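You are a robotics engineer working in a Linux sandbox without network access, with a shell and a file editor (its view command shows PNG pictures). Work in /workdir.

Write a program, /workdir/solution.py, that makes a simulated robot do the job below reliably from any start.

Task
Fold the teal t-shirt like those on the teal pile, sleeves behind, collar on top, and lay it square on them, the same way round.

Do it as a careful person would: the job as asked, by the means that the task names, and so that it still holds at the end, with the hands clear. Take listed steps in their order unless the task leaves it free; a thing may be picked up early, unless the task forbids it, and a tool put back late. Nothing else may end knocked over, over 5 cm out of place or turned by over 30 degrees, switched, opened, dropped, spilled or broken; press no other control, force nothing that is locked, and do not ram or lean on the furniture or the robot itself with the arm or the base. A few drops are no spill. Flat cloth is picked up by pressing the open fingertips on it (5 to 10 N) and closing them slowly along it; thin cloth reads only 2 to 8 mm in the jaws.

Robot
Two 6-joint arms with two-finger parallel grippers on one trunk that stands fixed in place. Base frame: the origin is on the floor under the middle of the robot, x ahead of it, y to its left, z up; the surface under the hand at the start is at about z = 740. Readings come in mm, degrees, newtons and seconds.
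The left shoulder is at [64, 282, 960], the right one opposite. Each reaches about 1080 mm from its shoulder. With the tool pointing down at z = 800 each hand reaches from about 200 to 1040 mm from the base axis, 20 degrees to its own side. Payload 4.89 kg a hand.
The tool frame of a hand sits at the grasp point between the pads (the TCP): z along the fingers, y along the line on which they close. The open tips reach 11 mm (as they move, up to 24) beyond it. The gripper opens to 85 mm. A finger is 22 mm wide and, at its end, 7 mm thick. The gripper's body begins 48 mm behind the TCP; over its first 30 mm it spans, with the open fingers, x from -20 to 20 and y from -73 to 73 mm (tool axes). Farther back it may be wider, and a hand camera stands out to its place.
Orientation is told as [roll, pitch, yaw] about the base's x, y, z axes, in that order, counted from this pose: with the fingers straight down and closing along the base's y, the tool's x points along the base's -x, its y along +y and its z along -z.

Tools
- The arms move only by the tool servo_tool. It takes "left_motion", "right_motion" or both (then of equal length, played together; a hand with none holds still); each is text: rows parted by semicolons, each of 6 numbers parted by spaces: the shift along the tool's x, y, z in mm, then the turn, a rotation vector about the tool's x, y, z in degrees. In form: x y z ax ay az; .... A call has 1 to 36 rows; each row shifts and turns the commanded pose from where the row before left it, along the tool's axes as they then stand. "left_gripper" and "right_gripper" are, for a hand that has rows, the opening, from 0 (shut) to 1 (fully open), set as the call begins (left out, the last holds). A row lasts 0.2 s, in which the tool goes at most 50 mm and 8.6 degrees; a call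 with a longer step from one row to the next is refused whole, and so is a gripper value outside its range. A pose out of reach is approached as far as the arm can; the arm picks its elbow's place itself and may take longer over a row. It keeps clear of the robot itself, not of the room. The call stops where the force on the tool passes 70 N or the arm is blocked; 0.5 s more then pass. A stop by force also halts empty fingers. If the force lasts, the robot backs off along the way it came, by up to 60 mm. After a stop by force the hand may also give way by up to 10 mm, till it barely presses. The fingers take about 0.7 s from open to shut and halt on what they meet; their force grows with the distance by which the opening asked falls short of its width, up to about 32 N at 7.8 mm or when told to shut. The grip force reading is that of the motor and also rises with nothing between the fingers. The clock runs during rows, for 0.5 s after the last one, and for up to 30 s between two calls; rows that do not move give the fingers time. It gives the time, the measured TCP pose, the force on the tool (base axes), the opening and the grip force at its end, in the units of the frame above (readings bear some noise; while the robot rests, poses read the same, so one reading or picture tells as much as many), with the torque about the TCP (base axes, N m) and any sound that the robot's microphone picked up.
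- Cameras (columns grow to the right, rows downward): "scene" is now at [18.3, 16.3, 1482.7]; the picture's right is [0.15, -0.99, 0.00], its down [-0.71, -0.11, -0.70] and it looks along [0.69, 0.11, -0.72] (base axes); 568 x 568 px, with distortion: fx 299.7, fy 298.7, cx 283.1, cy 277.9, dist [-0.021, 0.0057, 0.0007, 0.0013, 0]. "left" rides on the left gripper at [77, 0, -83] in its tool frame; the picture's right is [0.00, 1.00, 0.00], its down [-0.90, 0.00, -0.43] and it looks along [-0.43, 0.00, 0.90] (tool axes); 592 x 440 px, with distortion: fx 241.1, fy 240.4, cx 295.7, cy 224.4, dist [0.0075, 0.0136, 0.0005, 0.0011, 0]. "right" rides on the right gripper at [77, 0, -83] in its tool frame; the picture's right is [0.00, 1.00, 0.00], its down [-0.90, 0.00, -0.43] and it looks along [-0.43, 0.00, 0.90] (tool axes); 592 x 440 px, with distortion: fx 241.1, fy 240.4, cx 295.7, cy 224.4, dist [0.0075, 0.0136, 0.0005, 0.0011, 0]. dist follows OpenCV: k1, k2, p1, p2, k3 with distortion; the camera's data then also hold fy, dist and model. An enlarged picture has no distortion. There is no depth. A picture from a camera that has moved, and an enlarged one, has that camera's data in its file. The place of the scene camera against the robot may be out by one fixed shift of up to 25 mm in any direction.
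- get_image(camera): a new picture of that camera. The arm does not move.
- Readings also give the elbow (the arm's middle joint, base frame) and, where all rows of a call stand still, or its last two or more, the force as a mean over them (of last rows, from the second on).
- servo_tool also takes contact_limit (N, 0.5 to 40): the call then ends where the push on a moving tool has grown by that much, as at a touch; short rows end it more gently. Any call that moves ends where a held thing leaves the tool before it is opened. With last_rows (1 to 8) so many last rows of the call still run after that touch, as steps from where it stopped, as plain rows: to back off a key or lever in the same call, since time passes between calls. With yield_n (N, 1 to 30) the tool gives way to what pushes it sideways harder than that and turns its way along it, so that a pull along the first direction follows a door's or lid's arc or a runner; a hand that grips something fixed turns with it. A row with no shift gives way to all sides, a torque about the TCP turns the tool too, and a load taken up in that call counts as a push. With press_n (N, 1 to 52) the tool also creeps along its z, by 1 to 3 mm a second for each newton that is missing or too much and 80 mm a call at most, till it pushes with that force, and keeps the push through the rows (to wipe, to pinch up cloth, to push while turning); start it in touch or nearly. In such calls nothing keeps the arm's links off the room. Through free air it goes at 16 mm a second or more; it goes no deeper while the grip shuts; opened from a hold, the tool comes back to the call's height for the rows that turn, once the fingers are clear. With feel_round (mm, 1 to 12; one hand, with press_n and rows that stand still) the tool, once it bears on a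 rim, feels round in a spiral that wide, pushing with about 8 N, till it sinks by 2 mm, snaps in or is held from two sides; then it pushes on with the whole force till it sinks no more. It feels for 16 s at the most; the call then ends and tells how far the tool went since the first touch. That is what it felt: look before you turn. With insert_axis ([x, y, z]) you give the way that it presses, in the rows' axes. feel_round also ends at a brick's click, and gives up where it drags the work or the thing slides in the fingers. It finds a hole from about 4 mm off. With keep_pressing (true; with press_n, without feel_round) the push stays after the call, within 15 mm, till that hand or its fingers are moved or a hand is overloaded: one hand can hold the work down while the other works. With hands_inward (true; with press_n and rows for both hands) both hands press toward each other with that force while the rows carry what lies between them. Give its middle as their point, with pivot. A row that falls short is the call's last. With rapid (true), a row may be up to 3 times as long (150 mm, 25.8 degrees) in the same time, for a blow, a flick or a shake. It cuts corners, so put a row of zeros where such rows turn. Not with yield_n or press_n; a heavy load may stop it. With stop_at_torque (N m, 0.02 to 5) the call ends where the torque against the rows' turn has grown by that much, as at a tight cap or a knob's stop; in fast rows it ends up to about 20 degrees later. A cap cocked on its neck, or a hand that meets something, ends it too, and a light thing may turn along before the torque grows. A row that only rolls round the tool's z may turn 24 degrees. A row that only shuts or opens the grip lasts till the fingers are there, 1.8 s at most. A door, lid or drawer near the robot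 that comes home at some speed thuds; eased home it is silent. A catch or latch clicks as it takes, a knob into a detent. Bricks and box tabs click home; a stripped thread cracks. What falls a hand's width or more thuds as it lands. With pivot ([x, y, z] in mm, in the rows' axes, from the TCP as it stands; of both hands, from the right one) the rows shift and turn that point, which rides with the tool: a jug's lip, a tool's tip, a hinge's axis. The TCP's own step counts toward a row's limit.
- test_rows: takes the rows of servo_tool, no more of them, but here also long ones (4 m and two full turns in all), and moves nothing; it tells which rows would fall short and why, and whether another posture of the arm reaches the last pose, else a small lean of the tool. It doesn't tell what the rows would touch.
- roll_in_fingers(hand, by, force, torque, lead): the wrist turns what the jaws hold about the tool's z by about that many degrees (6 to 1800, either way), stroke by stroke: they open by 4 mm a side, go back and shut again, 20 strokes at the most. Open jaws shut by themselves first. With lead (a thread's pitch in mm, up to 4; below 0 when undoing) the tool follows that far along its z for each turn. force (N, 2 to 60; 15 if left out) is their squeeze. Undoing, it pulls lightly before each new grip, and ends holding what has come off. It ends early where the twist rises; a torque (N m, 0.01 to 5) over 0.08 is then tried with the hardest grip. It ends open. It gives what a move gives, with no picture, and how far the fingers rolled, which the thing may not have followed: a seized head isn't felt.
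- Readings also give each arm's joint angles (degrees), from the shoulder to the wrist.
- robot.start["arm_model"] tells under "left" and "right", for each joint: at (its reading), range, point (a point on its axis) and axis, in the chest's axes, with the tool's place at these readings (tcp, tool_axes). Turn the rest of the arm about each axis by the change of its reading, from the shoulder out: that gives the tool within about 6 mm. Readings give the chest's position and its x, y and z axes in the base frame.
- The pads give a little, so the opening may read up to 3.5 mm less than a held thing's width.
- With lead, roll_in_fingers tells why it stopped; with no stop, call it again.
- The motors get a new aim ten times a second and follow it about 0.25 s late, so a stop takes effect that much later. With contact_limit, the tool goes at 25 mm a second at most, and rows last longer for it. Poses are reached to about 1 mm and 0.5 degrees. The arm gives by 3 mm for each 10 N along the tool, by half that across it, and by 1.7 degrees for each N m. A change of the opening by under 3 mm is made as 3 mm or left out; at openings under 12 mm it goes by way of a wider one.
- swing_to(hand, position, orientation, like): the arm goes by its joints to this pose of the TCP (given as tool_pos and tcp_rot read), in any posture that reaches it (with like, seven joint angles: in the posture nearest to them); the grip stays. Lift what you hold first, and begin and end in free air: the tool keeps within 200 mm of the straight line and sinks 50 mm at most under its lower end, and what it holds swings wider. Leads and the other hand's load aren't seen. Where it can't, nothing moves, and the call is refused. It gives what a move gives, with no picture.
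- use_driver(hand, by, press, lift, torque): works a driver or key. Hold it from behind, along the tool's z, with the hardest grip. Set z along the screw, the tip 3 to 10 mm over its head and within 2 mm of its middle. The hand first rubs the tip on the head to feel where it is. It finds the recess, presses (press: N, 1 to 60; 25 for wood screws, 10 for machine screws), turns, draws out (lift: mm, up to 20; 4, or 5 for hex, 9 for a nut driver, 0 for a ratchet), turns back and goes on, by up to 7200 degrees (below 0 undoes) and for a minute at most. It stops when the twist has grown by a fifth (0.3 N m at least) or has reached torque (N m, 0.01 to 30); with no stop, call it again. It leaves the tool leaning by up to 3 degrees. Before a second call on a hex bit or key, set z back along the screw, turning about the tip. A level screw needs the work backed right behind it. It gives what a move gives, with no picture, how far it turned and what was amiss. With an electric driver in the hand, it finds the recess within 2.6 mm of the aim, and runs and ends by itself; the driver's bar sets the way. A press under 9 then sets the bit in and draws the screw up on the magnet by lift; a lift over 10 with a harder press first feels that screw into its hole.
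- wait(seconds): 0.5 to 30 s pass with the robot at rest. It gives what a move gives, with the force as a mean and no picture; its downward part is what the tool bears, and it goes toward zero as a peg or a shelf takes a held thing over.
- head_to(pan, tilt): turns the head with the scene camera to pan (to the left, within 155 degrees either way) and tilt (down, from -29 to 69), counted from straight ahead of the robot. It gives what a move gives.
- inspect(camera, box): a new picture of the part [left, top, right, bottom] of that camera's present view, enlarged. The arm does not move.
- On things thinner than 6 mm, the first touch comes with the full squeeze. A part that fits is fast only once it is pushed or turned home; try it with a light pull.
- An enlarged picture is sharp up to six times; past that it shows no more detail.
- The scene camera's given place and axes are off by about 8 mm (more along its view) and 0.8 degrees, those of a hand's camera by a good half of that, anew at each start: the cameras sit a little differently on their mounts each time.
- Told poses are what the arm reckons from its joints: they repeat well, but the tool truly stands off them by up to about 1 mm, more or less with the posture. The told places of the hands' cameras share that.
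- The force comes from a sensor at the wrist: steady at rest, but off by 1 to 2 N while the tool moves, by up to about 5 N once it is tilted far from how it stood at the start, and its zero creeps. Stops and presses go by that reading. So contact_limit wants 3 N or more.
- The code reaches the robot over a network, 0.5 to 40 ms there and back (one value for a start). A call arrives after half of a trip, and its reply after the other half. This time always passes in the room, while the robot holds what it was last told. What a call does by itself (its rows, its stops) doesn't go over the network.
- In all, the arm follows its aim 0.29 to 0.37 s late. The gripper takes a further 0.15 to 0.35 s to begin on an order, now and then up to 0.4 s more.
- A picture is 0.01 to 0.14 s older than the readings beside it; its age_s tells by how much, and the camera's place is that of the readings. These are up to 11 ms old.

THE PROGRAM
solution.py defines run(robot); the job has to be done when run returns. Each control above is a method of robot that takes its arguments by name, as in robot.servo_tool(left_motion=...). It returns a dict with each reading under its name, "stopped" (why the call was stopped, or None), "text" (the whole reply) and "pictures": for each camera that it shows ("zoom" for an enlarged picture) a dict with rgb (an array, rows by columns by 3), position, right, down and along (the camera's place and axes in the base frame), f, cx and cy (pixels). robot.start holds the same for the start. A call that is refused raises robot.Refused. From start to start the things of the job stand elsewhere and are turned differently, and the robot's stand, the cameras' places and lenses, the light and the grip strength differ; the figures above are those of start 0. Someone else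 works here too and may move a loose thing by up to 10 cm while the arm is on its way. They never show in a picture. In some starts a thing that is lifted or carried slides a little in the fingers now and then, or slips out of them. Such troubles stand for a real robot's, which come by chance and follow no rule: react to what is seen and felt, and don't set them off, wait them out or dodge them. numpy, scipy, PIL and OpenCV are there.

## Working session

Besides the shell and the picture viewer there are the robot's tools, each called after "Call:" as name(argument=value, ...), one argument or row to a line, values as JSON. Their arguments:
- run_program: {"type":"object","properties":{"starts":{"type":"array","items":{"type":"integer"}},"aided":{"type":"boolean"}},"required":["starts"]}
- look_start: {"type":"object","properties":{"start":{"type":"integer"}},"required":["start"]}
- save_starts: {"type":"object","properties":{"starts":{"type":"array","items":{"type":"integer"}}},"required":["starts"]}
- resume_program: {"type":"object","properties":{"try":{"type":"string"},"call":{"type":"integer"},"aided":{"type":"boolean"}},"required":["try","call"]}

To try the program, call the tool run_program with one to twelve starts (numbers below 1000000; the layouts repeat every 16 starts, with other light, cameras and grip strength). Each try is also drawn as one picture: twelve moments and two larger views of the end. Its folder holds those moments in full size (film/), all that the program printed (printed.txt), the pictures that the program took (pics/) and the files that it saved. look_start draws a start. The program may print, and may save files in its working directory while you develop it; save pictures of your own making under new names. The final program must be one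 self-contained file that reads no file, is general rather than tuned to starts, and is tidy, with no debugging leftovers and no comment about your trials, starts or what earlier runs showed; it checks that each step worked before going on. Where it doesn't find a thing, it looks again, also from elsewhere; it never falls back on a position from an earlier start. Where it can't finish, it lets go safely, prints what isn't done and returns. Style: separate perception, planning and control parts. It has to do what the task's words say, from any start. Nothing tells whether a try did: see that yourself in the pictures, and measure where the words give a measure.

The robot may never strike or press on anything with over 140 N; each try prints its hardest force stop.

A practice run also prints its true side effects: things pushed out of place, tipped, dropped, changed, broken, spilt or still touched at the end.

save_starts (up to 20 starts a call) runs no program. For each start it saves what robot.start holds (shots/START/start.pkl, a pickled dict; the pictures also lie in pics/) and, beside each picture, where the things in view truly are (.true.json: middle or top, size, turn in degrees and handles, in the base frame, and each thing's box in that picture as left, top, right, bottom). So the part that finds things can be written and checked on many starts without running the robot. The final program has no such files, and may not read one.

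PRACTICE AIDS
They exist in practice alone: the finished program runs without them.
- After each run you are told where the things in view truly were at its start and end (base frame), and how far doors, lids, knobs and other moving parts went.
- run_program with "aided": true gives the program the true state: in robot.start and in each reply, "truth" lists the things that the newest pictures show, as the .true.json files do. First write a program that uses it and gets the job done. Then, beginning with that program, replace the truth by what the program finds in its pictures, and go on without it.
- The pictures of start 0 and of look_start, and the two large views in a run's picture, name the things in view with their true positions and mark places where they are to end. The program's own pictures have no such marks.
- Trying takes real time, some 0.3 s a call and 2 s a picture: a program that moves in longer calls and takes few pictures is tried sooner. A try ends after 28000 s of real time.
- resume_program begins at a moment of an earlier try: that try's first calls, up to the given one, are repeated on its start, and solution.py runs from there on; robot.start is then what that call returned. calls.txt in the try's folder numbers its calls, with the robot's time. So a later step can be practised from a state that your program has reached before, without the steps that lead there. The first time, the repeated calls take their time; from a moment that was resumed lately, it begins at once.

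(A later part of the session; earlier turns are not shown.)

View /tmp/o.png

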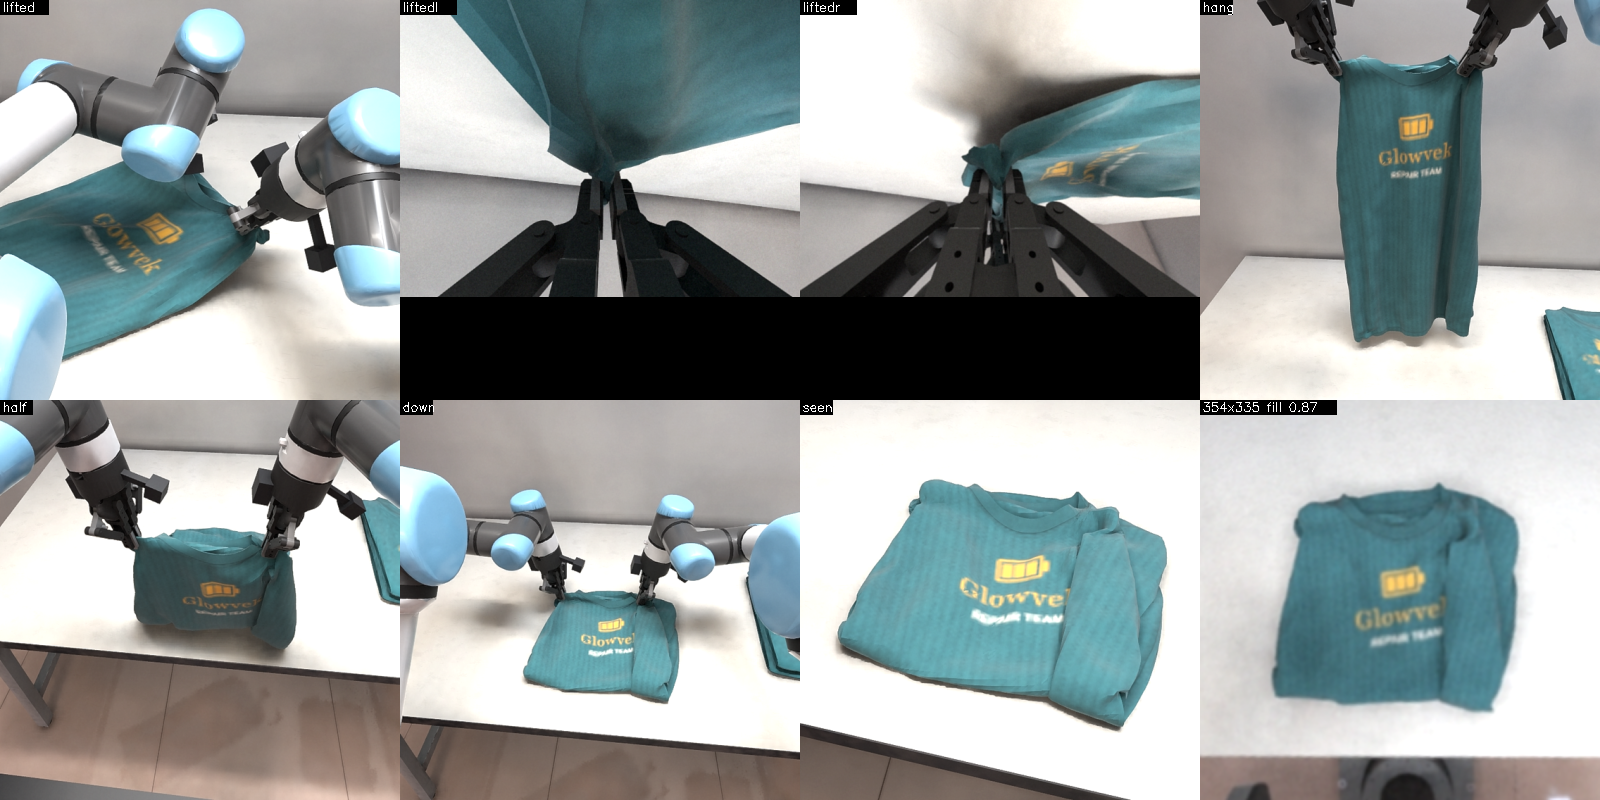

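```bash
cd /workdir; cat dev/xview.py; python3 dev/xview.py 013_start39 400; cp /tmp/o.png /tmp/o13.png; python3 dev/xview.py 014_start39 400; cat /tmp/e1.py /tmp/e2.py; cat dev/mock.py | head -40
```

```text
# xview.py run_dirs [size] : snaps and metric top views of experiments
import sys; sys.path.insert(0,'/workdir/dev')
import rec,load,numpy as np,cv2
S=load.load(); size=int(sys.argv[2]) if len(sys.argv)>2 else 360; ims=[]
for d in sys.argv[1].split(','):
    for name,k,r in rec.read('/workdir/runs/'+d):
        if name=='note:snap': im=np.clip(k['picture']['rgb'][...,::-1]*1.25,0,255).astype('u1'); t=k['what']
        elif name=='note:top':
            v=S.PlaneView.level(S.Camera(k['picture']),k['place']-300,k['place']+300,k['z']); im=load.show(v,1.2); p=S.Patch.largest(v,np.zeros(v.seen.shape,bool))
            r=cv2.minAreaRect(p.outline.astype('f4')); t='%.0fx%.0f fill %.2f'%(*r[1],p.area/r[1][0]/r[1][1]); im=cv2.resize(im,None,fx=2,fy=2,interpolation=cv2.INTER_CUBIC)
        else: continue
        f=size/max(im.shape[:2]); im=cv2.resize(im,None,fx=f,fy=f,interpolation=cv2.INTER_AREA)
        cv2.rectangle(im,(0,0),(8*len(t),14),(0,0,0),-1); cv2.putText(im,t,(2,11),0,0.42,(255,255,255),1); ims.append(im)
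cv2.imwrite('/tmp/o.png',load.tile(ims,min(len(ims),1820//size)))
STATE=('010_start39',128)
def crease(lab,y,opening,press=8):
    body,bench=lab.body,lab.bench; st=Strip(lab.fit)
    body.look_at([700,50,900])
    lab.pinch({h:(st.frame.place([-378,SIDE[h]*y]),st.frame.angle) for h in HANDS},opening,press)
    hold=Hold(body.holding(),4); s=hold.station
    body.follow([(LAY,{h:raised(p,70) for h,p in body.holding().items()})]); lab.snap('lifted',70); lab.hands('lifted')
    hold=Hold(body.holding()); top=s+[*(0.5*370*heading(st.frame.angle)),0,0,0]; top[2]=bench.z+430
    centre=np.array([520.,60]); legs=STACKING.legs(centre,90.,heading(0),365,bench.z)
    lab.go(plan_strip_lift(bench,hold,heading(st.frame.angle),legs)+legs[:1]); body.follow([STILL]*2,hands=HANDS); lab.snap('hang',380)
    lab.go(legs[1:3]); lab.snap('down',0,90)
    body.let_go(); body.withdraw(bench.z); p=lab.look(); lab.top(p.centre)
def experiment(lab): crease(lab,80,70)
STATE=('010_start39',128)
def crease(lab,y,opening,leans,pitch=45,drag=25):
    body,bench=lab.body,lab.bench; st=Strip(lab.fit); z=bench.z
    body.look_at([700,50,900])
    lean_pinch(lab,st.frame,-374,y,opening,leans)
    g=Rigid(lab); s=g.at; c=heading(st.frame.angle)
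    g.go([(LAY,[*(s[:2]+60*c),z+200,s[3]+10,-3,0]),(LAY,[*(s[:2]+100*c),z+400,80,-3,10]),(LAY,[790,60,z+420,90,-3,15])]); body.follow([STILL],hands=HANDS); lab.snap('hang',380)
    x0=790-345-drag
    g.go([(SLOW,[790,60,z+365,90,-3,15]),(28,[x0+30,60,z+20,90,0,pitch])]); lab.snap('down',0,90)
    g.release(); body.withdraw(z); p=lab.look(); lab.top(p.centre)
def experiment(lab): crease(lab,64,60,(20,25))
"""crude offline robot: perfect kinematics, one-sheet PBD cloth without self collision, flat-shaded pictures"""
import pickle,json,numpy as np,cv2,time
from scipy.spatial.transform import Rotation
LAY={0:(280,700,-340),1:(245,770,-270),2:(435,600,-420),3:(385,490,-420),4:(405,530,-350),5:(490,510,-380),6:(405,590,-280),7:(385,690,-330),8:(445,660,-400),9:(195,890,0),10:(200,1030,120),11:(410,620,-380),12:(275,620,-360),13:(450,470,-420),14:(240,850,-190),15:(295,690,-240)}
class Refused(Exception): pass
class Cloth:
    def __init__(s,S,h=24.):
        out=np.vstack([S.HALF_SHIRT,S.HALF_SHIRT[:0:-1]*[1,-1]]).astype('f4')
        from scipy.spatial import Delaunay
        b=[]
        for a,c in zip(out,np.roll(out,-1,0)):
            n=max(1,int(round(np.linalg.norm(c-a)/h))); b+=[a+(c-a)*i/n for i in range(n)]
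        g=[(x,y+(i%2)*h/2) for i,x in enumerate(np.arange(-700,0,h*.87)) for y in np.arange(-400,400,h)]
        g=[p for p in g if cv2.pointPolygonTest(out,(float(p[0]),float(p[1])),True)>h*.55]
        s.rest=np.vstack([b,g]).astype(float); T=Delaunay(s.rest).simplices
        T=np.array([t for t in T if cv2.pointPolygonTest(out,tuple(float(v) for v in s.rest[t].mean(0)),True)>1]); s.T=T
        E={}
        for t in T:
            for i in range(3): E.setdefault(tuple(sorted((t[i],t[(i+1)%3]))),[]).append(t[(i+2)%3])
        s.E=np.array(list(E)); s.B=np.array([v for v in E.values() if len(v)==2])
        import scipy.sparse as sp, scipy.sparse.linalg as sl
        s.n=n=len(s.rest); s.all=np.vstack([s.E,s.B]); m=len(s.all)
        s.D=sp.csr_matrix((np.r_[np.ones(m),-np.ones(m)],(np.r_[np.arange(m),np.arange(m)],np.r_[s.all[:,0],s.all[:,1]])),shape=(m,n))
        s.w=np.r_[np.full(len(s.E),40.),np.full(len(s.B),0.5)]; s.L=np.linalg.norm(s.D@s.rest,axis=1)
        s.A=(sp.eye(n)+s.D.T@sp.diags(s.w)@s.D).tocsc(); s.Dw=(s.D.T@sp.diags(s.w)).tocsr(); s.key=None
        c=s.rest[T].mean(1); s.orange=(np.abs(c[:,0]+163)<22)&(np.abs(c[:,1])<24); s.white=(np.abs(c[:,0]+240)<16)&(np.abs(c[:,1])<45)
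        s.up=np.sign(np.cross(np.c_[s.rest[T[:,1]]-s.rest[T[:,0]],np.zeros(len(T))],np.c_[s.rest[T[:,2]]-s.rest[T[:,0]],np.zeros(len(T))])[:,2])
    def step(s,pins,ground,dt=0.02):
        import scipy.sparse as sp, scipy.sparse.linalg as sl
        key=tuple(sorted(pins))
        if key!=s.key:
            d=np.zeros(s.n); d[list(key)]=500; s.pd=d; s.lu=sl.splu((s.A+sp.diags(d)).tocsc()); s.key=key
        tgt=np.zeros((s.n,3))
        for i,p in pins.items(): tgt[i]=p*500
        y=s.x+s.v*dt*0.93+[0,0,-9810*dt*dt]; x=y.copy(); lam=np.zeros((s.n,3)); g=ground(s.x)
        for it in range(9):
            d=s.D@x; d*=(s.L/np.maximum(np.linalg.norm(d,axis=1),1e-6))[:,None]
            x=s.lu.solve(y+lam+s.Dw@d+tgt)
            lam[:,2]=np.maximum(lam[:,2]+g-x[:,2],0)
            t=lam[:,:2]-(x-s.x)[:,:2]; nt=np.linalg.norm(t,axis=1); lam[:,:2]=t*np.minimum(1,0.7*lam[:,2]/np.maximum(nt,1e-9))[:,None]
```

View /tmp/o13.png

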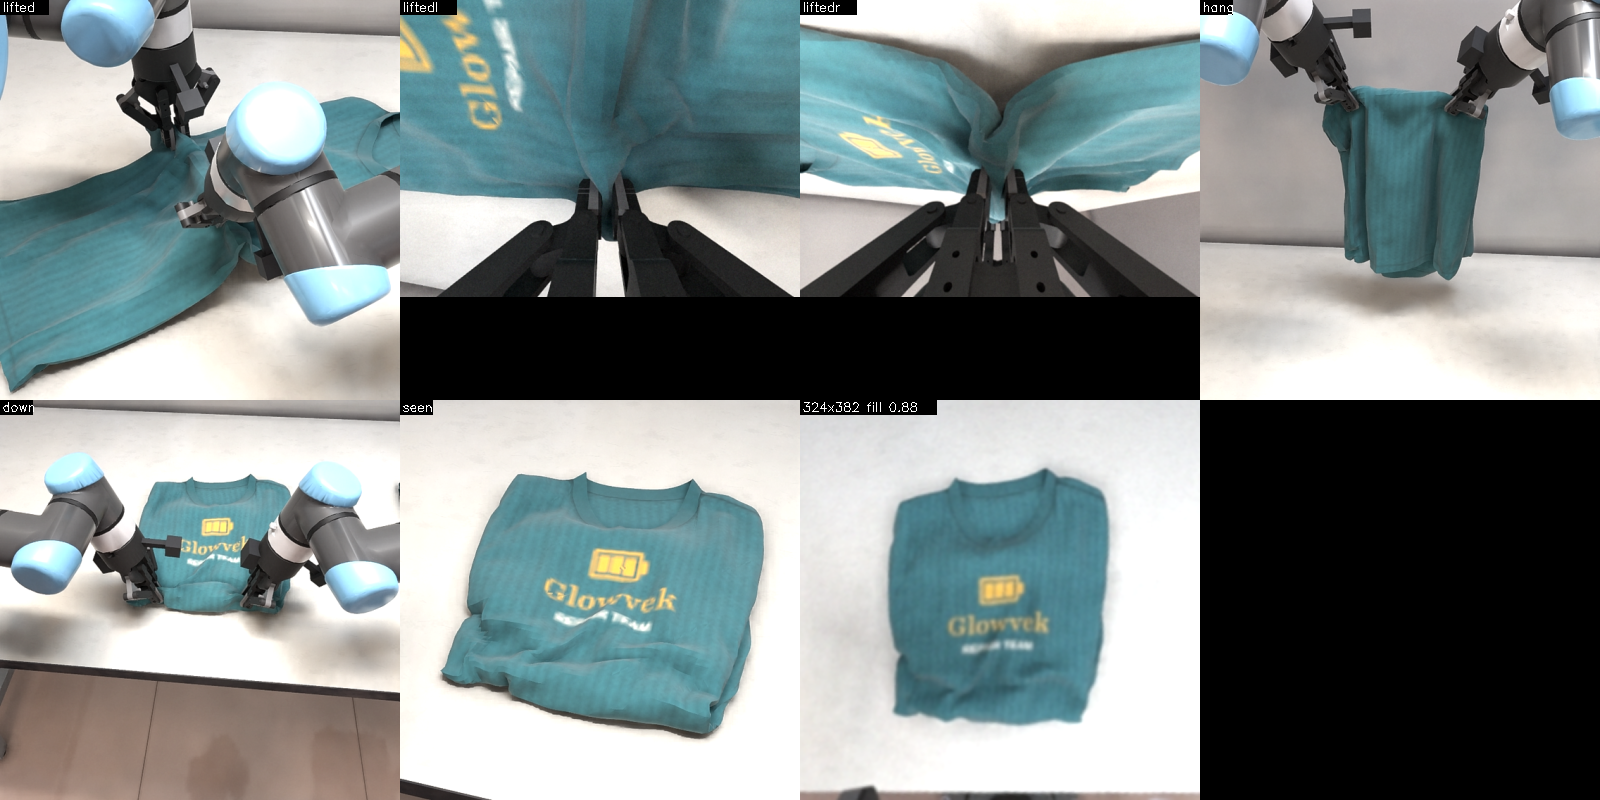

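```bash
cd /workdir; cat src/e_planning.py
```

```text
# ----------------------------------------------------------------------------------------
# Planning: room for the arms, grasps and paths
# ----------------------------------------------------------------------------------------
# A path is a list of legs; a leg is (mm a row, {hand: pose}). A leg without poses is a pause.

FAST, CARRY, LAY, SLOW = 130.0, 70.0, 42.0, 20.0
STILL = (SLOW, {})
LOOKOUT = {hand: np.array([500.0, SIDE[hand] * 350, 1180, 0, 0, 0]) for hand in HANDS}
ASIDE = {hand: np.array([380.0, SIDE[hand] * 560, 1150, 0, 0, 0]) for hand in HANDS}
HOVER = 100.0
LAYER = 3.0
LEAST_MARGIN = -8.0


def shortfall(margin, wanted):
    return np.maximum(wanted - margin, 0.0) ** 2


@dataclass
class Bench:
    """The table top, the pile on it and the arms that work there."""

    arms: dict
    low: np.ndarray
    high: np.ndarray
    z: float
    pile: Rect = None
    pile_top: float = None

    def on_table(self, places):
        return np.minimum(places - self.low, self.high - places).min(-1)

    def room(self, places):
        """How far cloth at these places is from the wall, the pile, falling off and being out of sight."""
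        edges = np.minimum(places - self.low + [120, 0], self.high - places + [-30, 50]).min(-1)
        sight = 2 * places[..., 0] + 50 - np.abs(places[..., 1])
        return np.minimum(np.minimum(edges, sight), -1.5 * self.pile.depth(places) - 40)

    def middle(self):
        """The middle of the wider stretch of table beside the pile, as far as both hands reach it."""
        ys = self.pile.corners()[:, 1]
        ends = max((self.low[1], ys.min()), (ys.max(), self.high[1]), key=lambda e: e[1] - e[0])
        return np.array([np.clip(self.low[0] + 280, 560, 720), np.mean(np.clip(ends, -650, 650))])

    def margin(self, poses):
        """How far the arms stay from the end of their reach, the wall, the table, the trunk and each other."""
        margins, bulk = [pose[..., 0] - 170 for pose in poses.values()], []
        for hand, arm in self.arms.items():
            reach, balls = arm.posture(poses.get(hand, ASIDE[hand]))
            clear = np.minimum(self.high[0] - balls[..., 0], balls[..., 2] - self.z + 15)
            clear[..., 5:] = np.minimum(clear[..., 5:], norm(balls[..., 5:, :2]) - np.where(balls[..., 5:, 2] > 1200, 75, 150))
            margins += [reach, (clear - Arm.RADII).min(-1)]
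            bulk.append(balls.astype(np.float32))
        apart = norm(bulk[0][..., None, :] - bulk[1][..., None, :, :]) - Arm.RADII[:, None] - Arm.RADII
        return np.min(np.broadcast_arrays(*margins, apart.min((-2, -1)) - 38), axis=0)

    def effort(self, poses):
        """How awkward these poses are."""
        return 5 * shortfall(self.margin(poses), 25) + 0.5 * sum(norm(pose[..., 4:]) ** 2 for pose in poses.values())

    def effort_at(self, places, z):
        """How awkward it is to have the fingertips over these places {hand: places}."""
        return self.effort({hand: self.arms[hand].pose_at(at_height(place, z), self.arms[hand].azimuth(place), self.z)
                            for hand, place in places.items()})

    def pinch_effort(self, places):
        return self.effort_at(places, self.z) + sum(
            3 * shortfall(self.on_table(place), 45) + 0.3 * shortfall(900 - norm(place - self.arms[hand].base), 0)
            for hand, place in places.items())


def by_hands(a, b):
    """Two places, shared out between the hands as their sides of the table suggest."""
    a_is_left = (dot(a - b, turned(unit(a + b + [400, 0]), 90)) > 0)[..., None]
    return {"left": np.where(a_is_left, a, b), "right": np.where(a_is_left, b, a)}


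def plan_sightings(bench, view):
    """Sets of poses whose shut fingertips show against the bare table."""
    arms, z, eye = bench.arms, bench.z, view.camera.position
    green = view.colour[..., 1]
    top = view.seen & (bench.on_table(view.grid) > 0)
    bare = ~grown(~top | (green < 0.7 * np.median(green[top])), 70)
    places = view.grid[::20, ::20][bare[::20, ::20]]
    behind = view.camera.cast(at_height(places, z + 45), z)
    places = places[(view.value_at(bare.astype(np.float32), behind) > 0.9) & (np.abs(bearing(places - eye[:2])) < 38)]
    usable = {}
    for hand in HANDS:
        distance = norm(places - arms[hand].base)
        usable[hand] = places[(distance > 380) & (distance < 820) & (places[:, 0] > 470)]
    sets, taken = [], np.array([[650.0, 0.0]])
    for _ in range(5):
        poses, limit = {}, usable["left"][:, 1].max(initial=-1000) - 300
        for hand in HANDS[::-1]:
            free = usable[hand][SIDE[hand] * (usable[hand][:, 1] - limit) > 0]
            if len(free):
                spot = free[np.argmax(norm(free[:, None] - taken).min(1))]
                taken, limit = np.vstack([taken, spot]), spot[1] + 290
                sight = np.append(spot, z + 40) - eye
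                steep = max(0.0, np.degrees(np.arctan2(-sight[2], np.hypot(*sight[:2]))) - 44)
                pose = tip_pose(eye + sight, bearing(sight) + 90 * SIDE[hand], -steep * unit(sight[:2]), z)
                poses = {**poses, hand: pose} if bench.margin({**poses, hand: pose}) > 0 else poses
        sets += [poses] if poses else []
    return sets


def pinch_options(bench, hand, grasp, surface, leeway, turn_to_come):
    """The best poses that set both open fingertips on the surface, and their costs.

    A grasp is a place and the way along which the fingers close, give or take the leeway.
    """
    place, closing = grasp
    azimuth = bench.arms[hand].azimuth(place)
    turn, flip, lean = (a.ravel() for a in np.meshgrid(np.arange(-leeway, leeway + 1, 15), (90, -90), (0, 12, 22, 32)))
    yaw = azimuth + wrap(closing + turn + flip - azimuth)
    outward = heading(yaw) * np.sign(np.cos(np.radians(yaw - azimuth)))[:, None]
    poses = tip_pose(np.append(place, surface), yaw, lean[:, None] * outward, surface, PINCH_OPENING)
    margin = np.minimum(bench.arms[hand].posture(poses)[0], bench.arms[hand].posture(raised(poses, HOVER))[0])
    cost = np.abs(turn) + 0.8 * lean + 0.15 * np.abs(yaw - azimuth) + 0.5 * np.maximum(np.abs(yaw + turn_to_come) - 110, 0)
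    best = np.argsort(cost + shortfall(margin, 10))[:22]
    return poses[best], cost[best]


def plan_pinches(bench, grasps, surface, leeway, later_angle=90.0):
    """The poses for grasps {hand: grasp}, or None if they can't be made."""
    places = np.array([place for place, _ in grasps.values()])
    if bench.on_table(places).min() < 8 or surface < bench.pile_top and bench.pile.depth(places).max() > -35:
        return None
    turn = wrap(later_angle - bearing(grasps["left"][0] - grasps["right"][0])) if len(grasps) == 2 else 0.0
    options = {hand: pinch_options(bench, hand, grasp, surface, leeway, turn) for hand, grasp in grasps.items()}
    picks = dict(zip(options, np.indices([len(cost) for _, cost in options.values()]).reshape(len(options), -1)))
    poses = {hand: options[hand][0][pick] for hand, pick in picks.items()}
    above = {**ASIDE, **{hand: raised(pose, HOVER) for hand, pose in poses.items()}}
    on_the_way = [{hand: LOOKOUT[hand] + share * (above[hand] - LOOKOUT[hand]) for hand in HANDS} for share in (0.75, 1)]
    margin = np.min([bench.margin(stage) for stage in (poses, *on_the_way)], axis=0)
    cost = sum(options[hand][1][pick] for hand, pick in picks.items()) + 0.1 * shortfall(margin, 20)
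    best = np.argmin(cost + 1e4 * (margin < LEAST_MARGIN))
    return {hand: pose[best] for hand, pose in poses.items()} if margin[best] >= LEAST_MARGIN else None


def plan_pair(bench, first, second, surface, leeway):
    """The poses for two grasps, by whichever hands suit them, or None."""
    if by_hands(first[0], second[0])["left"][1] != first[0][1]:
        first, second = second, first
    return (plan_pinches(bench, {"left": first, "right": second}, surface, leeway)
            or plan_pinches(bench, {"left": second, "right": first}, surface, leeway))


class Hold:
    """How the hands hold the cloth: a span apart on a line, each turned by its twist against that line.

    A station is [x, y, z, the line's angle, slack]: the hands are that much closer than the span.
    """

    def __init__(self, poses, stretch=0.0):
        tips = np.array([tip_of(poses[hand]) for hand in HANDS if hand in poses])
        line = tips[0, :2] - tips[-1, :2]
        angle = 90 + wrap(bearing(line) - 90) if len(tips) == 2 else 90.0
        self.twist = {hand: pose[3] - angle for hand, pose in poses.items()}
        self.span = norm(line) + stretch
        self.station = np.array([*tips.mean(0), angle, 0.0])

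    def places(self, stations):
        half = np.maximum(self.span - stations[..., 4:], 0) / 2 * (len(self.twist) - 1) * heading(stations[..., 3])
        return {hand: stations[..., :2] + SIDE[hand] * half for hand in self.twist}

    def poses(self, arms, stations, floor):
        poses = {}
        for hand, place in self.places(stations).items():
            yaw = stations[..., 3] + self.twist[hand] if len(self.twist) == 2 else arms[hand].azimuth(place)
            inward = -SIDE[hand] * np.clip((290 - self.span) / 7, 0, 20) * (len(self.twist) - 1) * heading(stations[..., 3])
            poses[hand] = arms[hand].pose_at(at_height(place, stations[..., 2]), yaw, floor, inward)
        return poses

    def hung(self, points):
        """Where places on the table come to hang, as [drop, way along the line], and the side on which most lie."""
        along, across = turned(points - self.station[:2], -self.station[3]).T
        return joined(np.abs(across), along), int(np.sign(across.mean()))

    def path(self, bench, legs, least=LEAST_MARGIN):
        """The path through legs of (mm a row, station), each eased in and out; None if the arms can't follow it."""
        path, start = [], self.station
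        for step, end in legs:
            change = end - start
            extent = norm(change[:3]) + np.radians(abs(change[3])) * self.span / 2 + abs(change[4]) / 2
            share = np.linspace(0, 1, int(extent / step) + 2)[1:, None]
            share -= np.sin(2 * np.pi * share) / (4 * np.pi)
            poses = self.poses(bench.arms, start + share * change, bench.z + 5)
            if bench.margin(poses).min() < least:
                return None
            path += [(1.7 * step, dict(zip(poses, row))) for row in zip(*poses.values())]
            start = end
        return path


@dataclass
class Laying:
    """A way to lay hanging cloth down so that it trails from the hands."""

    drag: float
    step: float
    slack: float = 0.0
    heaped: float = 0.0

    def legs(self, centre, angle, trail, length, surface):
        """The lowest part is let down in a heap, the rest is laid and dragged a little, and then the tension is eased."""
        def station(place, height, slack=0.0):
            return joined(*np.moveaxis(place, -1, 0), surface + height, angle, slack)

        start, carry = centre + trail * (length - self.heaped + self.drag), 1.5 * self.step
        return [(carry, station(start, length + 50)), (SLOW + self.heaped / 5, station(start, length - self.heaped + 8)),
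                (self.step, station(centre, 10)), (SLOW, station(centre, 10, self.slack))]


def plan_lay(bench, hold, first_legs, outline, sides, later_cost, laying):
    """The cost of the best place to lay the hanging cloth, and the legs that do it; None if there is none.

    The outline is given as [drop, way along the hands' line]. Of the sides {side: cost}, 1 brings
    the face that looks at the robot to the top. later_cost tells what a place means for the next steps.
    """
    length, two = outline[:, 0].max(), len(hold.twist) == 2
    x, y, angle, side = (a.ravel() for a in np.meshgrid(
        np.arange(bench.low[0] + 25, bench.high[0] - 40, 32), np.arange(max(bench.low[1], -600), min(bench.high[1], 800), 32),
        np.arange(-10, 191, 10) if two else np.arange(0, 360, 15), list(sides)))
    centre, along, trail = joined(x, y), heading(angle), heading(angle + 90 * side)
    line = angle if two else np.full(len(angle), 90.0)
    (_, above), _, (_, end), _ = laying.legs(centre, line, trail, length, bench.z)
    possible = np.ones(len(centre), bool)
    for stations in (above, end):
        for hand, place in hold.places(stations).items():
            possible &= (norm(place - bench.arms[hand].base) < 1080) & (place[:, 0] > 170)
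    for place in hold.places(end).values():
        possible &= (bench.on_table(place) > 15) & (bench.pile.depth(place) < -55)

    def placing(picks):
        return lambda point: centre[picks] + min(point[0], length - laying.heaped) * trail[picks] + point[1] * along[picks]

    picks = np.flatnonzero(possible)
    rim = np.array([placing(picks)(point) for point in evenly(hull_of(outline), 110)])
    cost = 2 * shortfall(bench.room(rim).min(0), 15) + 0.4 * shortfall(bench.on_table(rim), 0).mean(0)
    cost += 0.003 * norm(rim.mean(0) - bench.middle()) ** 2 + np.where(side[picks] > 0, sides.get(1, 0), sides.get(-1, 0))
    for most, more in ((3000, lambda i: bench.effort(hold.poses(bench.arms, end[i], bench.z + 5))),
                       (2000, lambda i: 5 * shortfall(bench.margin(hold.poses(bench.arms, above[i], bench.z + 5)), 25)),
                       (1200, lambda i: later_cost(placing(i)))):
        best = np.argsort(cost)[:most]
        picks, cost = picks[best], cost[best] + (more(picks[best]) if len(best) else 0)
    for i in np.argsort(cost)[np.unique(np.geomspace(1, max(len(cost), 1), 14).astype(int) - 1)[:len(cost)]]:
        legs = first_legs + laying.legs(centre[picks[i]], line[picks[i]], trail[picks[i]], length, bench.z)
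        if hold.path(bench, legs, 0.0 if cost[i] < 3000 else LEAST_MARGIN):
            return cost[i], legs
    return None


# ----------------------------------------------------------------------------------------
# Planning: spreading the shirt
# ----------------------------------------------------------------------------------------

WRONG_FACE_COST = 15000.0


def plan_loose_lay(bench, hold, first_legs, outline, sides, later_cost):
    """Like plan_lay, but where the cloth is too long for the room, its lowest part is left in a heap."""
    plans = []
    for heaped, cost in ((0, 0), (70, 5000), (180, 20000), (350, 80000)):
        if not plans or min(plan[0] for plan in plans) > cost:
            laying = Laying(45, LAY * 1.2 if len(hold.twist) == 2 else CARRY, 10, heaped)
            plan = plan_lay(bench, hold, first_legs, outline, sides, later_cost, laying)
            plans += [(plan[0] + cost, plan[1])] if plan else []
    return min(plans, key=lambda plan: plan[0], default=None)


def corner_grasp(patch, corner):
    inward = patch.inward(corner)
    return corner + 22 * inward, bearing(inward)


def plan_one_corner(bench, patch, surface, skip):
    """One hand's pose on a part of the cloth that stands out and is not known only as a high part's shadow."""
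    def merit(corner):
        facing = -patch.inward(corner) @ unit(corner - patch.view.camera.position[:2])
< truncated lines 281-286 >
...grasp = corner_grasp(patch, corner)
        hands = sorted(HANDS, key=lambda hand: norm(grasp[0] - bench.arms[hand].base))
        poses = next(filter(None, (plan_pinches(bench, {hand: grasp}, surface, 90) for hand in hands)), None)
        found += [poses] if poses else []
        if len(found) > skip:
            break
    return found[-1] if found else None


def ends_and_apex(points):
    """The two points farthest apart, the one nearer the apex first, and the apex farthest from their line."""
    hull = hull_of(points)
    apart = norm(hull[:, None] - hull)
    a, b = hull[list(np.unravel_index(apart.argmax(), apart.shape))]
    apex = hull[np.abs((hull - a) @ turned(unit(b - a), 90)).argmax()]
    return (a, b, apex) if norm(a - apex) < norm(b - apex) else (b, a, apex)


def plan_two_corners(bench, patch, by_ends):
    """Poses on the two ends of a drawn-out shirt, or else on its apex and one end."""
    near, far, apex = ends_and_apex(patch.outline)
    for pair in [(near, far)] if by_ends else [(apex, near), (apex, far)]:
        poses = plan_pair(bench, *(corner_grasp(patch, corner) for corner in pair), bench.z + LAYER, 90)
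        if poses and norm(pair[0] - pair[1]) > 280 and plan_showing(bench, Hold(poses)):
            return poses
    return None


def clear_edges(fit):
    """The shirt's edges that lie clear at both ends, as {(end, end): their two grasps}."""
    ends, corners = {}, fit.patch.corners()
    for side in fit.open_sides:
        for name, point in (("hem", HEM_CORNER * [1, side]), ("cuff", CUFF * [1, side])):
            corner = min(corners, key=lambda c: norm(c - fit.place(point)), default=None)
            if fit.misfit_near(point, 40) < 16 and corner is not None and norm(corner - fit.place(point)) < 45:
                ends[name, side] = corner_grasp(fit.patch, corner)[0]
        for y in (SHOULDER[1] - 70, SHOULDER[1] - 15):
            point = np.array([top_edge_at(y), y * side])
            if fit.misfit_near(point, 35) < 14:
                ends["shoulder", side] = fit.patch.inside_edge(fit.place(point), fit.angle, 22)
    edges = [(("hem", side), (name, side)) for side in (1, -1) for name in ("shoulder", "cuff")]
    edges += [((name, 1), (name, -1)) for name in ("hem", "shoulder")]
    return {edge: [(ends[end], bearing(ends[edge[0]] - ends[edge[1]]) + 90) for end in edge]
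            for edge in edges if all(end in ends for end in edge)}


def fold_line_ends(y):
    return np.array([[top_edge_at(y), y], [HEM_CORNER[0], y]])


def plan_flat_lay(bench, hold, first_legs, outline, fold_lines, face_side):
    """The cost and legs for laying the open shirt face up so that it can be folded along one of these lines.

    Each fold line comes with a third point, on the side of the shirt's body.
    """
    def later_cost(place):
        costs = []
        for top, hem, body in ([place(point) for point in line] for line in fold_lines):
            away = unit(body - (top + hem) / 2)[:, 0]
            costs.append(bench.pinch_effort(by_hands(top, hem)) + 2500 * (1 + away) ** 2)
        return np.min(costs, axis=0)

    sides = {face_side: 0.0, -face_side: WRONG_FACE_COST}
    return plan_loose_lay(bench, hold, first_legs, outline, sides, later_cost)


def fold_lines_of(fit, fold_y, sides):
    return [fit.place([*fold_line_ends(side * fold_y), [SHIRT_MIDDLE[0], 0]]) for side in sides]


def plan_edge(bench, fit, penalties):
    """The edge by which the shirt is best lifted and laid flat, and the poses for it; None if there is none."""
    plans = []
    for edge, grasps in clear_edges(fit).items():
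        poses = plan_pair(bench, *grasps, bench.z + LAYER, 90)
        if poses:
            hold = Hold(poses, 20)
            outline, body_side = hold.hung(fit.place(shirt_outline()))
            sides = [side for side in (1, -1) if edge != (("hem", side), ("shoulder", side))]
            lines = [hold.hung(line)[0] for line in fold_lines_of(fit, bench.pile.width / 2, sides)]
            legs = plan_showing(bench, hold)
            plan = legs and plan_flat_lay(bench, hold, legs, outline, lines, body_side if fit.face_up else -body_side)
            plans += [(plan[0] + penalties.get(edge_name(edge), 0), edge_name(edge), poses)] if plan else []
    return min(plans, key=lambda plan: plan[0])[1:] if plans else None


def edge_name(edge):
    return f"{edge[0][0]} and {edge[1][0]}"


def plan_showing(bench, hold):
    """The legs that lift the cloth and let it hang free before the camera, or None."""
    height, y = 710 if len(hold.twist) == 2 else 790, np.clip(bench.middle()[1], -200, 200)
    for x, early in itertools.product((680, 620, 560, 500), (0.1, 0.35)):
        shown = np.array([x, y, bench.z + height, 90, 30])
        legs = [(CARRY, hold.station + [early, early, 0.3, early, 1] * (shown - hold.station)), (CARRY * 1.2, shown)]
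        if hold.path(bench, legs) and hold.path(bench, legs + [(FAST, shown - [0, 0, 0, 0, 150])]):
            return legs
    return None


def plan_spreading_lay(bench, hold, hanging):
    """The legs that lay the shown cloth down so that the grasps that come next are within reach, or None."""
    outline = hanging.outline[::4].clip([0, -np.inf])
    length = outline[:, 0].max()
    if len(hold.twist) == 1:
        outline = np.array([[0, 0], [150, 110], [length, 70], [length, -70], [150, -110]])
        pair, sides = [[20, 0], [length - 20, 0]], {1: 0.0}
    else:
        fit = ShirtFit(hanging)
        if fit.share > 0.4 and hanging.area > 200000:
            free = [side for side in (1, -1) if fit.covers(SLEEVE * [1, side])] or [1, -1]
            lines = [line.clip([0, -np.inf]) for line in fold_lines_of(fit, bench.pile.width / 2, free)]
            plan = plan_flat_lay(bench, hold, [], outline, lines, -1 if hanging.logo is None else 1)
            return plan and plan[1]
        near, _, apex = ends_and_apex(outline)
        pair, sides = (apex, near), {1: 0.0, -1: 0.0}
    plan = plan_loose_lay(bench, hold, [], outline, sides, lambda place: bench.pinch_effort(by_hands(*map(place, pair))))
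    return plan and plan[1]


# ----------------------------------------------------------------------------------------
# Planning: folding and stacking
# ----------------------------------------------------------------------------------------

STRETCH = 40.0
CREST = 5.0
CROSS_CREST = 10.0
STRIP_INSET = 26.0
TUCK_OVERSHOOT = 12.0
STACKING = Laying(25, 28)


def plan_fold_pinches(bench, patch, line):
    """The poses on the two ends of a lengthwise fold through two points, or None."""
    upward = bearing(line[0] - line[1])
    top, hem = patch.inside_edge(line[0], upward, 22), patch.inside_edge(line[1], upward + 180, 17)
    return plan_pair(bench, (top, upward + 90), (hem, upward + 90), bench.z + LAYER, 45)


def second_fold_line(fit, side, width):
    """The fold that gives the shirt this width; at the collar it makes up for half of the first fold's error."""
    line = fit.line_inside_fold(-side, width + CREST)
    line[0] = (line[0] + fit.collar.place([-60, side * (width / 2 + CREST)])) / 2
    return line


def plan_first_fold(bench, poses, fit, side, pile_goal):
    """The cost and legs for lifting the shirt by a fold line and laying it down on that side's flap, or None."""
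    hold, half = Hold(poses, STRETCH), bench.pile.width / 2

    def hung(points):
        return hold.hung(fit.place(points))[0]

    outline = hung(shirt_outline((-np.inf, half) if side > 0 else (-half, np.inf)))
    body_side = hold.hung(fit.place([SHIRT_MIDDLE]))[1]
    strip = hung(evenly(hull_of(shirt_outline((-half, half))), 110))
    second, peeled = (hung(fold_line_ends(side * y)) for y in (-half, CUFF[1] - 2 * half))
    crossing = hung([[-bench.pile.length, SIDE[hand] * (half - STRIP_INSET)] for hand in HANDS])

    def later_cost(place):
        across = dict(zip(HANDS, map(place, crossing)))
        cost = bench.pinch_effort(by_hands(*map(place, second))) + 2 * bench.pinch_effort(across)
        cost += 2 * bench.effort_at(across, bench.pile_top + bench.pile.length + 50)
        cost += bench.effort_at(by_hands(*map(place, peeled)), bench.z + CUFF[1] - half)
        rim = np.array([place(point) for point in strip])
        in_the_way = np.minimum(3 * shortfall(-pile_goal.depth(rim).max(0), 45), 3000)
        return cost + in_the_way + 3 * shortfall(bench.on_table(rim).min(0), 15)

    height = outline[:, 0].max() + 50
    for centre in (hold.station[:2] + 0.35 * height * heading(hold.station[3] + 90 * body_side), bench.middle()):
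        lift = [(CARRY, np.array([*centre, bench.z + height, hold.station[3], 0]))]
        if hold.path(bench, lift, 0.0):
            return plan_lay(bench, hold, lift, outline, {body_side: 0.0}, later_cost, Laying(35, LAY, STRETCH))
    return None


def plan_tuck(bench, poses, fit):
    """The legs that peel the cloth back till the flap hangs free and lay it down again on that flap, or None."""
    hold, flap = Hold(poses, STRETCH), CUFF[1] - bench.pile.width / 2
    to_body = heading(hold.station[3] + 90 * hold.hung(fit.place([SHIRT_MIDDLE]))[1])
    back = hold.station + [*((flap + 20) * to_body), flap + 15, 0, 0]
    end = hold.station + [*(-TUCK_OVERSHOOT * to_body), 10, 0, 0]
    legs = [(LAY, back), (SLOW, back), (SLOW, back), (LAY * 0.8, end), (SLOW, end + [0, 0, 0, 0, STRETCH])]
    return legs if hold.path(bench, legs) else None


def cross_grasps(strip, length):
    """The grasps near the two ends of the fold across the strip, this far below the collar."""
    return {hand: (strip.frame.place([-length, strip.edge_at(-length, SIDE[hand]) - SIDE[hand] * STRIP_INSET]), strip.frame.angle)
            for hand in HANDS}


def stacking_legs(bench, pile):
    centre = pile.place([-pile.length / 2 + 12, 0])
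    return STACKING.legs(centre, pile.angle + 90, heading(pile.angle), pile.length - 5, bench.pile_top + 3 * LAYER)


def plan_strip_lift(bench, hold, to_collar, onward):
    """The legs that lift the strip by its cross fold, so that the onward legs can follow; or None."""
    for least, back, turn in itertools.product((10.0, LEAST_MARGIN), (0.8, 0.5, 0.2, -0.1), (0.0, 0.5)):
        top = hold.station + [*(back * bench.pile.length * to_collar), 0, turn * (bench.pile.angle + 90 - hold.station[3]), 0]
        top[2] = bench.pile_top + bench.pile.length + 55
        if hold.path(bench, [(LAY, top)], least) and hold.path(bench, [(LAY, top)] + onward):
            return [(LAY, top)]
    return None


def plan_packet(bench, hold, lift, pile_goal):
    """The legs that lay the lifted strip on the table, folded and clear of where the pile has to go; or None."""
    length, half = bench.pile.length + 20, bench.pile.width / 2
    outline = np.array([[0, half], [length, half], [length, -half], [0, -half]])

    def later_cost(place):
        rim = np.array([place(point) for point in evenly(outline, 70)])
        turn = wrap(bearing(place([1, 0]) - place([0, 0])) - bench.pile.angle)
        cost = bench.pinch_effort({hand: place([15, SIDE[hand] * (half - STRIP_INSET)]) for hand in HANDS}) + turn ** 2
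        return cost + 3 * shortfall(-pile_goal.depth(rim).max(0), 90) + 3 * shortfall(bench.on_table(rim).min(0), 25)

    plan = plan_lay(bench, hold, lift, outline, {-1: 0.0}, later_cost, STACKING)
    return plan and plan[1]


def plan_pile_goal(bench):
    """The nearest place for the pile at which both hands can lay a shirt on it."""
    pile = bench.pile
    hold = Hold({hand: np.array([0, SIDE[hand] * (pile.width / 2 - STRIP_INSET), 0, 90 * -SIDE[hand], 0, 0]) for hand in HANDS})
    ways = pile.angle + np.concatenate([side + np.arange(-32, 33, 8.0) for side in (90, -90)])
    shifts = np.vstack([[0, 0], (np.arange(30, 560, 15)[:, None, None] * heading(ways)).reshape(-1, 2)])
    cost = norm(shifts)
    for _, station in stacking_legs(bench, pile)[:3]:
        poses = hold.poses(bench.arms, station + joined(*shifts.T, 0, 0, 0), bench.z)
        cost += shortfall(bench.margin(poses), np.where(shifts.any(1), 22, 8))
    cost += shortfall(bench.on_table(pile.corners()[:, None] + shifts).min(0), min(5, bench.on_table(pile.corners()).min()))
    return Rect(pile.centre + shifts[cost.argmin()], pile.angle, pile.length, pile.width)


def plan_look_down(bench, place):
    """A hand and the pose from which its camera looks down on a place, past the fingers; or None."""
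    for height, hand in itertools.product((540, 480, 420), sorted(HANDS, key=lambda h: norm(place - bench.arms[h].base))):
        yaw = bench.arms[hand].azimuth(place) + np.arange(-150, 151, 30)
        poses = joined(*place, bench.pile_top + height, yaw, *(-13 * heading(yaw)).T)
        poses[:, :3] -= axes_of(poses) @ Arm.HAND_BALLS[-1]
        margin = bench.margin({hand: poses})
        if margin.max() > 10:
            return hand, poses[np.argmax(np.minimum(margin, 30))]
    return None


def plan_withdrawal(arms, poses, floor):
    """The path that raises these hands off the cloth and takes them out of the camera's way."""
    tips = {hand: tip_of(pose) for hand, pose in poses.items()}
    clear = {hand: raised(pose, np.clip(floor + 90 - tips[hand][2], 0, 35)) for hand, pose in poses.items()}
    high = {hand: arms[hand].pose_at(np.append(tip[:2] + 0.2 * (LOOKOUT[hand] - poses[hand])[:2], max(tip[2], floor + 160)),
                                     poses[hand][3], floor, poses[hand][4:] / 2) for hand, tip in tips.items()}
    return [(LAY, clear), (FAST, high), (FAST, {hand: LOOKOUT[hand] for hand in poses})]


def plan_push(bench, goal, lean):
    """The hand and its path for sliding the pile toward a goal with the tips of its open fingers, or None."""
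    pile, shift = bench.pile, goal - bench.pile.centre
    for normal in sorted(pile.angle + np.arange(0, 360, 90), key=lambda a: abs(wrap(bearing(shift) - a)))[:2]:
        slant = np.clip(wrap(bearing(shift) - normal), -32, 32)
        way = heading(normal + slant)
        depth = (pile.width if abs(wrap(normal - pile.angle, 180)) > 45 else pile.length) / 2 + 11
        contact = pile.centre - way * depth / np.cos(np.radians(slant))
        end = contact + way * (shift @ way)
        tips = at_height([contact - 35 * way, end, end - 25 * way], bench.z)
        for hand in sorted(HANDS, key=lambda h: norm(contact - bench.arms[h].base)):
            arm = bench.arms[hand]
            outward, azimuth = np.sign(heading(normal) @ (contact - arm.base)), arm.azimuth(contact)
            for tilt, yaw in itertools.product((lean, 0, 15 * outward, 30 * outward), (normal + 180, normal)):
                poses = tip_pose(tips, azimuth + wrap(yaw - azimuth), tilt * heading(normal), bench.z + 5, FULL_OPENING)
                poses = np.vstack([raised(poses[0], 130), poses, raised(poses[2], 130)])
                if shift @ way > 10 and bench.margin({hand: poses}).min() > 0:
                    return hand, [(step, {hand: pose}) for step, pose in zip((FAST, LAY, SLOW, SLOW, CARRY), poses)]
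    return None
```

```bash
cd /workdir; cat src/a_head.py src/f_control.py
```

```text
"""Spread a crumpled t-shirt, fold it like those on the pile and lay it on them.

The parts: geometry, perception (pictures to outlines and poses), planning (outlines to
grasps and paths), control (paths to robot calls) and the job that strings them together.
Lengths are in mm and angles in degrees, in the robot's base frame.
"""
import contextlib
import functools
import itertools
from dataclasses import dataclass

import cv2
import numpy as np
from scipy import ndimage, optimize
from scipy.spatial.transform import Rotation

HANDS = ("left", "right")
SIDE = {"left": 1, "right": -1}
NOMINAL_TABLE_Z = 740.0


class Trouble(Exception):
    """A step went wrong in a way that a new look and a new try may mend."""


# ----------------------------------------------------------------------------------------
# Control
# ----------------------------------------------------------------------------------------

MOST_ROWS = 36
PRESS = 7.0


def rows_between(poses):
    """The text of the rows that lead through these poses, one after the other."""
    rows = []
    for a, b in zip(poses, poses[1:]):
        back = axes_of(a).T
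        turn = Rotation.from_matrix(back @ axes_of(b)).as_rotvec(degrees=True)
        rows.append(" ".join(f"{v:.2f}" for v in (*(back @ (b[:3] - a[:3])), *turn)))
    return ";".join(rows)


def row_poses(starts, path):
    """Each hand's pose at the start and after every row, and whether a row needs the rapid mode."""
    poses = {hand: [pose] for hand, pose in starts.items()}
    rapid = False
    for step, targets in path:
        changes = {hand: targets.get(hand, way[-1]) - way[-1] for hand, way in poses.items()}
        shift = max(norm(change[:3]) for change in changes.values())
        turn = max(norm(change[3:]) for change in changes.values())
        count = max(1, int(np.ceil(max(shift / min(step, 148), turn / (8.2 * np.clip(step / 50, 1, 3))))))
        rapid |= shift / count > 49.5 or turn / count > 8.3
        for hand, way in poses.items():
            way.extend(way[-1] + changes[hand] * np.arange(1, count + 1)[:, None] / count)
    return poses, bool(rapid)


class Body:
    """The robot's arms, fingers and head."""

    def __init__(self, robot):
        self.robot = robot
        self.readings = robot.start
        chest = np.array(robot.start["chest position"])
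        self.arms = {hand: Arm(hand, robot.start["arm_model"][hand], chest) for hand in HANDS}
        self.eye = np.array(robot.start["pictures"]["scene"]["position"])
        self.mending = None

    def pose(self, hand):
        position = np.array(self.readings[f"{hand}_tool_pos"])
        turn = Rotation.from_euler("xyz", self.readings[f"{hand}_tcp_rot"], degrees=True)
        yaw = self.arms[hand].azimuth(position)
        return pose_of(position, turn.as_matrix() @ FINGERS_DOWN, yaw)

    def force(self, hand):
        return np.array(self.readings.get(f"{hand}_mean force", self.readings[f"{hand}_contact_force"]))

    def opening(self, hand):
        return self.readings[f"{hand}_gripper_width"]

    def holding(self):
        return {hand: self.pose(hand) for hand in HANDS if 0.8 < self.opening(hand) < 25}

    def follow(self, path, openings=None, hands=(), **options):
        """Run a path. Unless a touch is awaited, it has to arrive."""
        openings = openings or {}
        hands = [h for h in HANDS if h in hands or h in openings or any(h in leg[1] for leg in path)]
        poses, rapid = row_poses({hand: self.pose(hand) for hand in hands}, path)
        grips = {f"{hand}_gripper": width / FULL_OPENING for hand, width in openings.items()}
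        mode = {"rapid": True} if rapid else {}
        for first in range(0, len(poses[hands[0]]) - 1, MOST_ROWS):
            part = {hand: poses[hand][first:first + MOST_ROWS + 1] for hand in hands}
            motions = {f"{hand}_motion": rows_between(way) for hand, way in part.items()}
            try:
                self.readings = self.robot.servo_tool(**motions, **grips, **mode, **options)
            except self.robot.Refused as refusal:
                raise Trouble(f"a move was refused: {refusal}") from refusal
            if options:
                return
            if self.readings["stopped"]:
                raise Trouble(self.readings["stopped"])
            if any(norm(self.pose(hand)[:3] - way[-1][:3]) > 25 for hand, way in part.items()):
                raise Trouble("a hand fell short")
            grips = {}

    def carry(self, path):
        """Run a path with cloth in every hand that it moves, and check that it is still there."""
        if not path:
            raise Trouble("no way to carry the shirt")
        self.follow(path)
        if not {hand for _, poses in path for hand in poses} <= set(self.holding()):
            raise Trouble("the cloth slipped out of the fingers")

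    def withdraw(self, floor):
        """Raise the hands and take them out of the camera's way; one at a time if they hinder each other."""
        for hands in (HANDS, ("left",), ("right",), ("left",)):
            with contextlib.suppress(Trouble):
                self.follow(plan_withdrawal(self.arms, {hand: self.pose(hand) for hand in hands}, floor))
            if all(norm(self.pose(hand)[:3] - LOOKOUT[hand][:3]) < 30 for hand in HANDS):
                return
        for hand in HANDS:
            with contextlib.suppress(self.robot.Refused):
                self.readings = self.robot.swing_to(hand=hand, position=LOOKOUT[hand][:3].tolist(), orientation=[0, 0, 0])

    def hover(self, poses, height, opening):
        """Bring these hands over their poses, and the other one out of their way."""
        above = {hand: raised(pose, height) for hand, pose in poses.items()}
        self.follow([(FAST, {**ASIDE, **above})], dict.fromkeys(poses, opening))

    def touch(self, hand):
        """Lower the shut fingers gently till they meet something, and tell its height."""
        self.follow([(2.0, {hand: raised(self.pose(hand), -70)})], contact_limit=4)
        if not self.readings["stopped"]:
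            raise Trouble("the fingers met nothing")
        return tip_of(self.pose(hand))[2]

    def pinch(self, poses):
        """From above these poses, press the open fingertips on the cloth and shut them."""
        free = {hand: self.force(hand)[2] for hand in poses}
        self.follow([(LAY, {hand: raised(pose, 16) for hand, pose in poses.items()}), (8.0, poses)])
        if not all(4.5 < self.force(hand)[2] - free[hand] < 12 for hand in poses):
            self.follow([STILL] * 4, hands=poses, press_n=PRESS)
        self.follow([STILL], dict.fromkeys(poses, 0.0))
        if any(self.opening(hand) > 12 for hand in poses):
            self.follow([STILL] * 4, hands=poses)
        if not set(poses) <= set(self.holding()):
            raise Trouble("the fingers caught no cloth")

    def stretch(self, room, tension):
        """Move the hands apart, each by this much at most, till the cloth between them is taut."""
        poses = self.holding()
        step = np.array([*heading(Hold(poses).station[3]), 0, 0, 0, 0])
        self.follow([(SLOW, {hand: pose + SIDE[hand] * room * step for hand, pose in poses.items()})], contact_limit=tension)
        if len(self.holding()) < 2:
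            raise Trouble("the cloth slipped out of the fingers")

    def let_go(self, hands=HANDS):
        self.follow([STILL], dict.fromkeys(hands, PINCH_OPENING))

    def look_at(self, point):
        d = np.asarray(point) - self.eye
        tilt = np.degrees(np.arctan2(-d[2], np.hypot(d[0], d[1])))
        aim = np.array([bearing(d), np.clip(tilt, -25, 65)])
        if np.abs(aim - self.readings["head pan, tilt"]).max() > 2:
            self.readings = self.robot.head_to(pan=float(aim[0]), tilt=float(aim[1]))

    def picture(self, camera="scene"):
        picture = self.robot.get_image(camera=camera)["pictures"][camera]
        return Camera(picture, self.mending if camera == "scene" else None)

    def close_up(self, wide, points, border, camera="scene"):
        """An enlarged picture of the part of the wide one that holds these points."""
        picture = self.robot.inspect(camera=camera, box=wide.box_round(points, border))["pictures"]["zoom"]
        return Camera(picture, self.mending if camera == "scene" else None)
```

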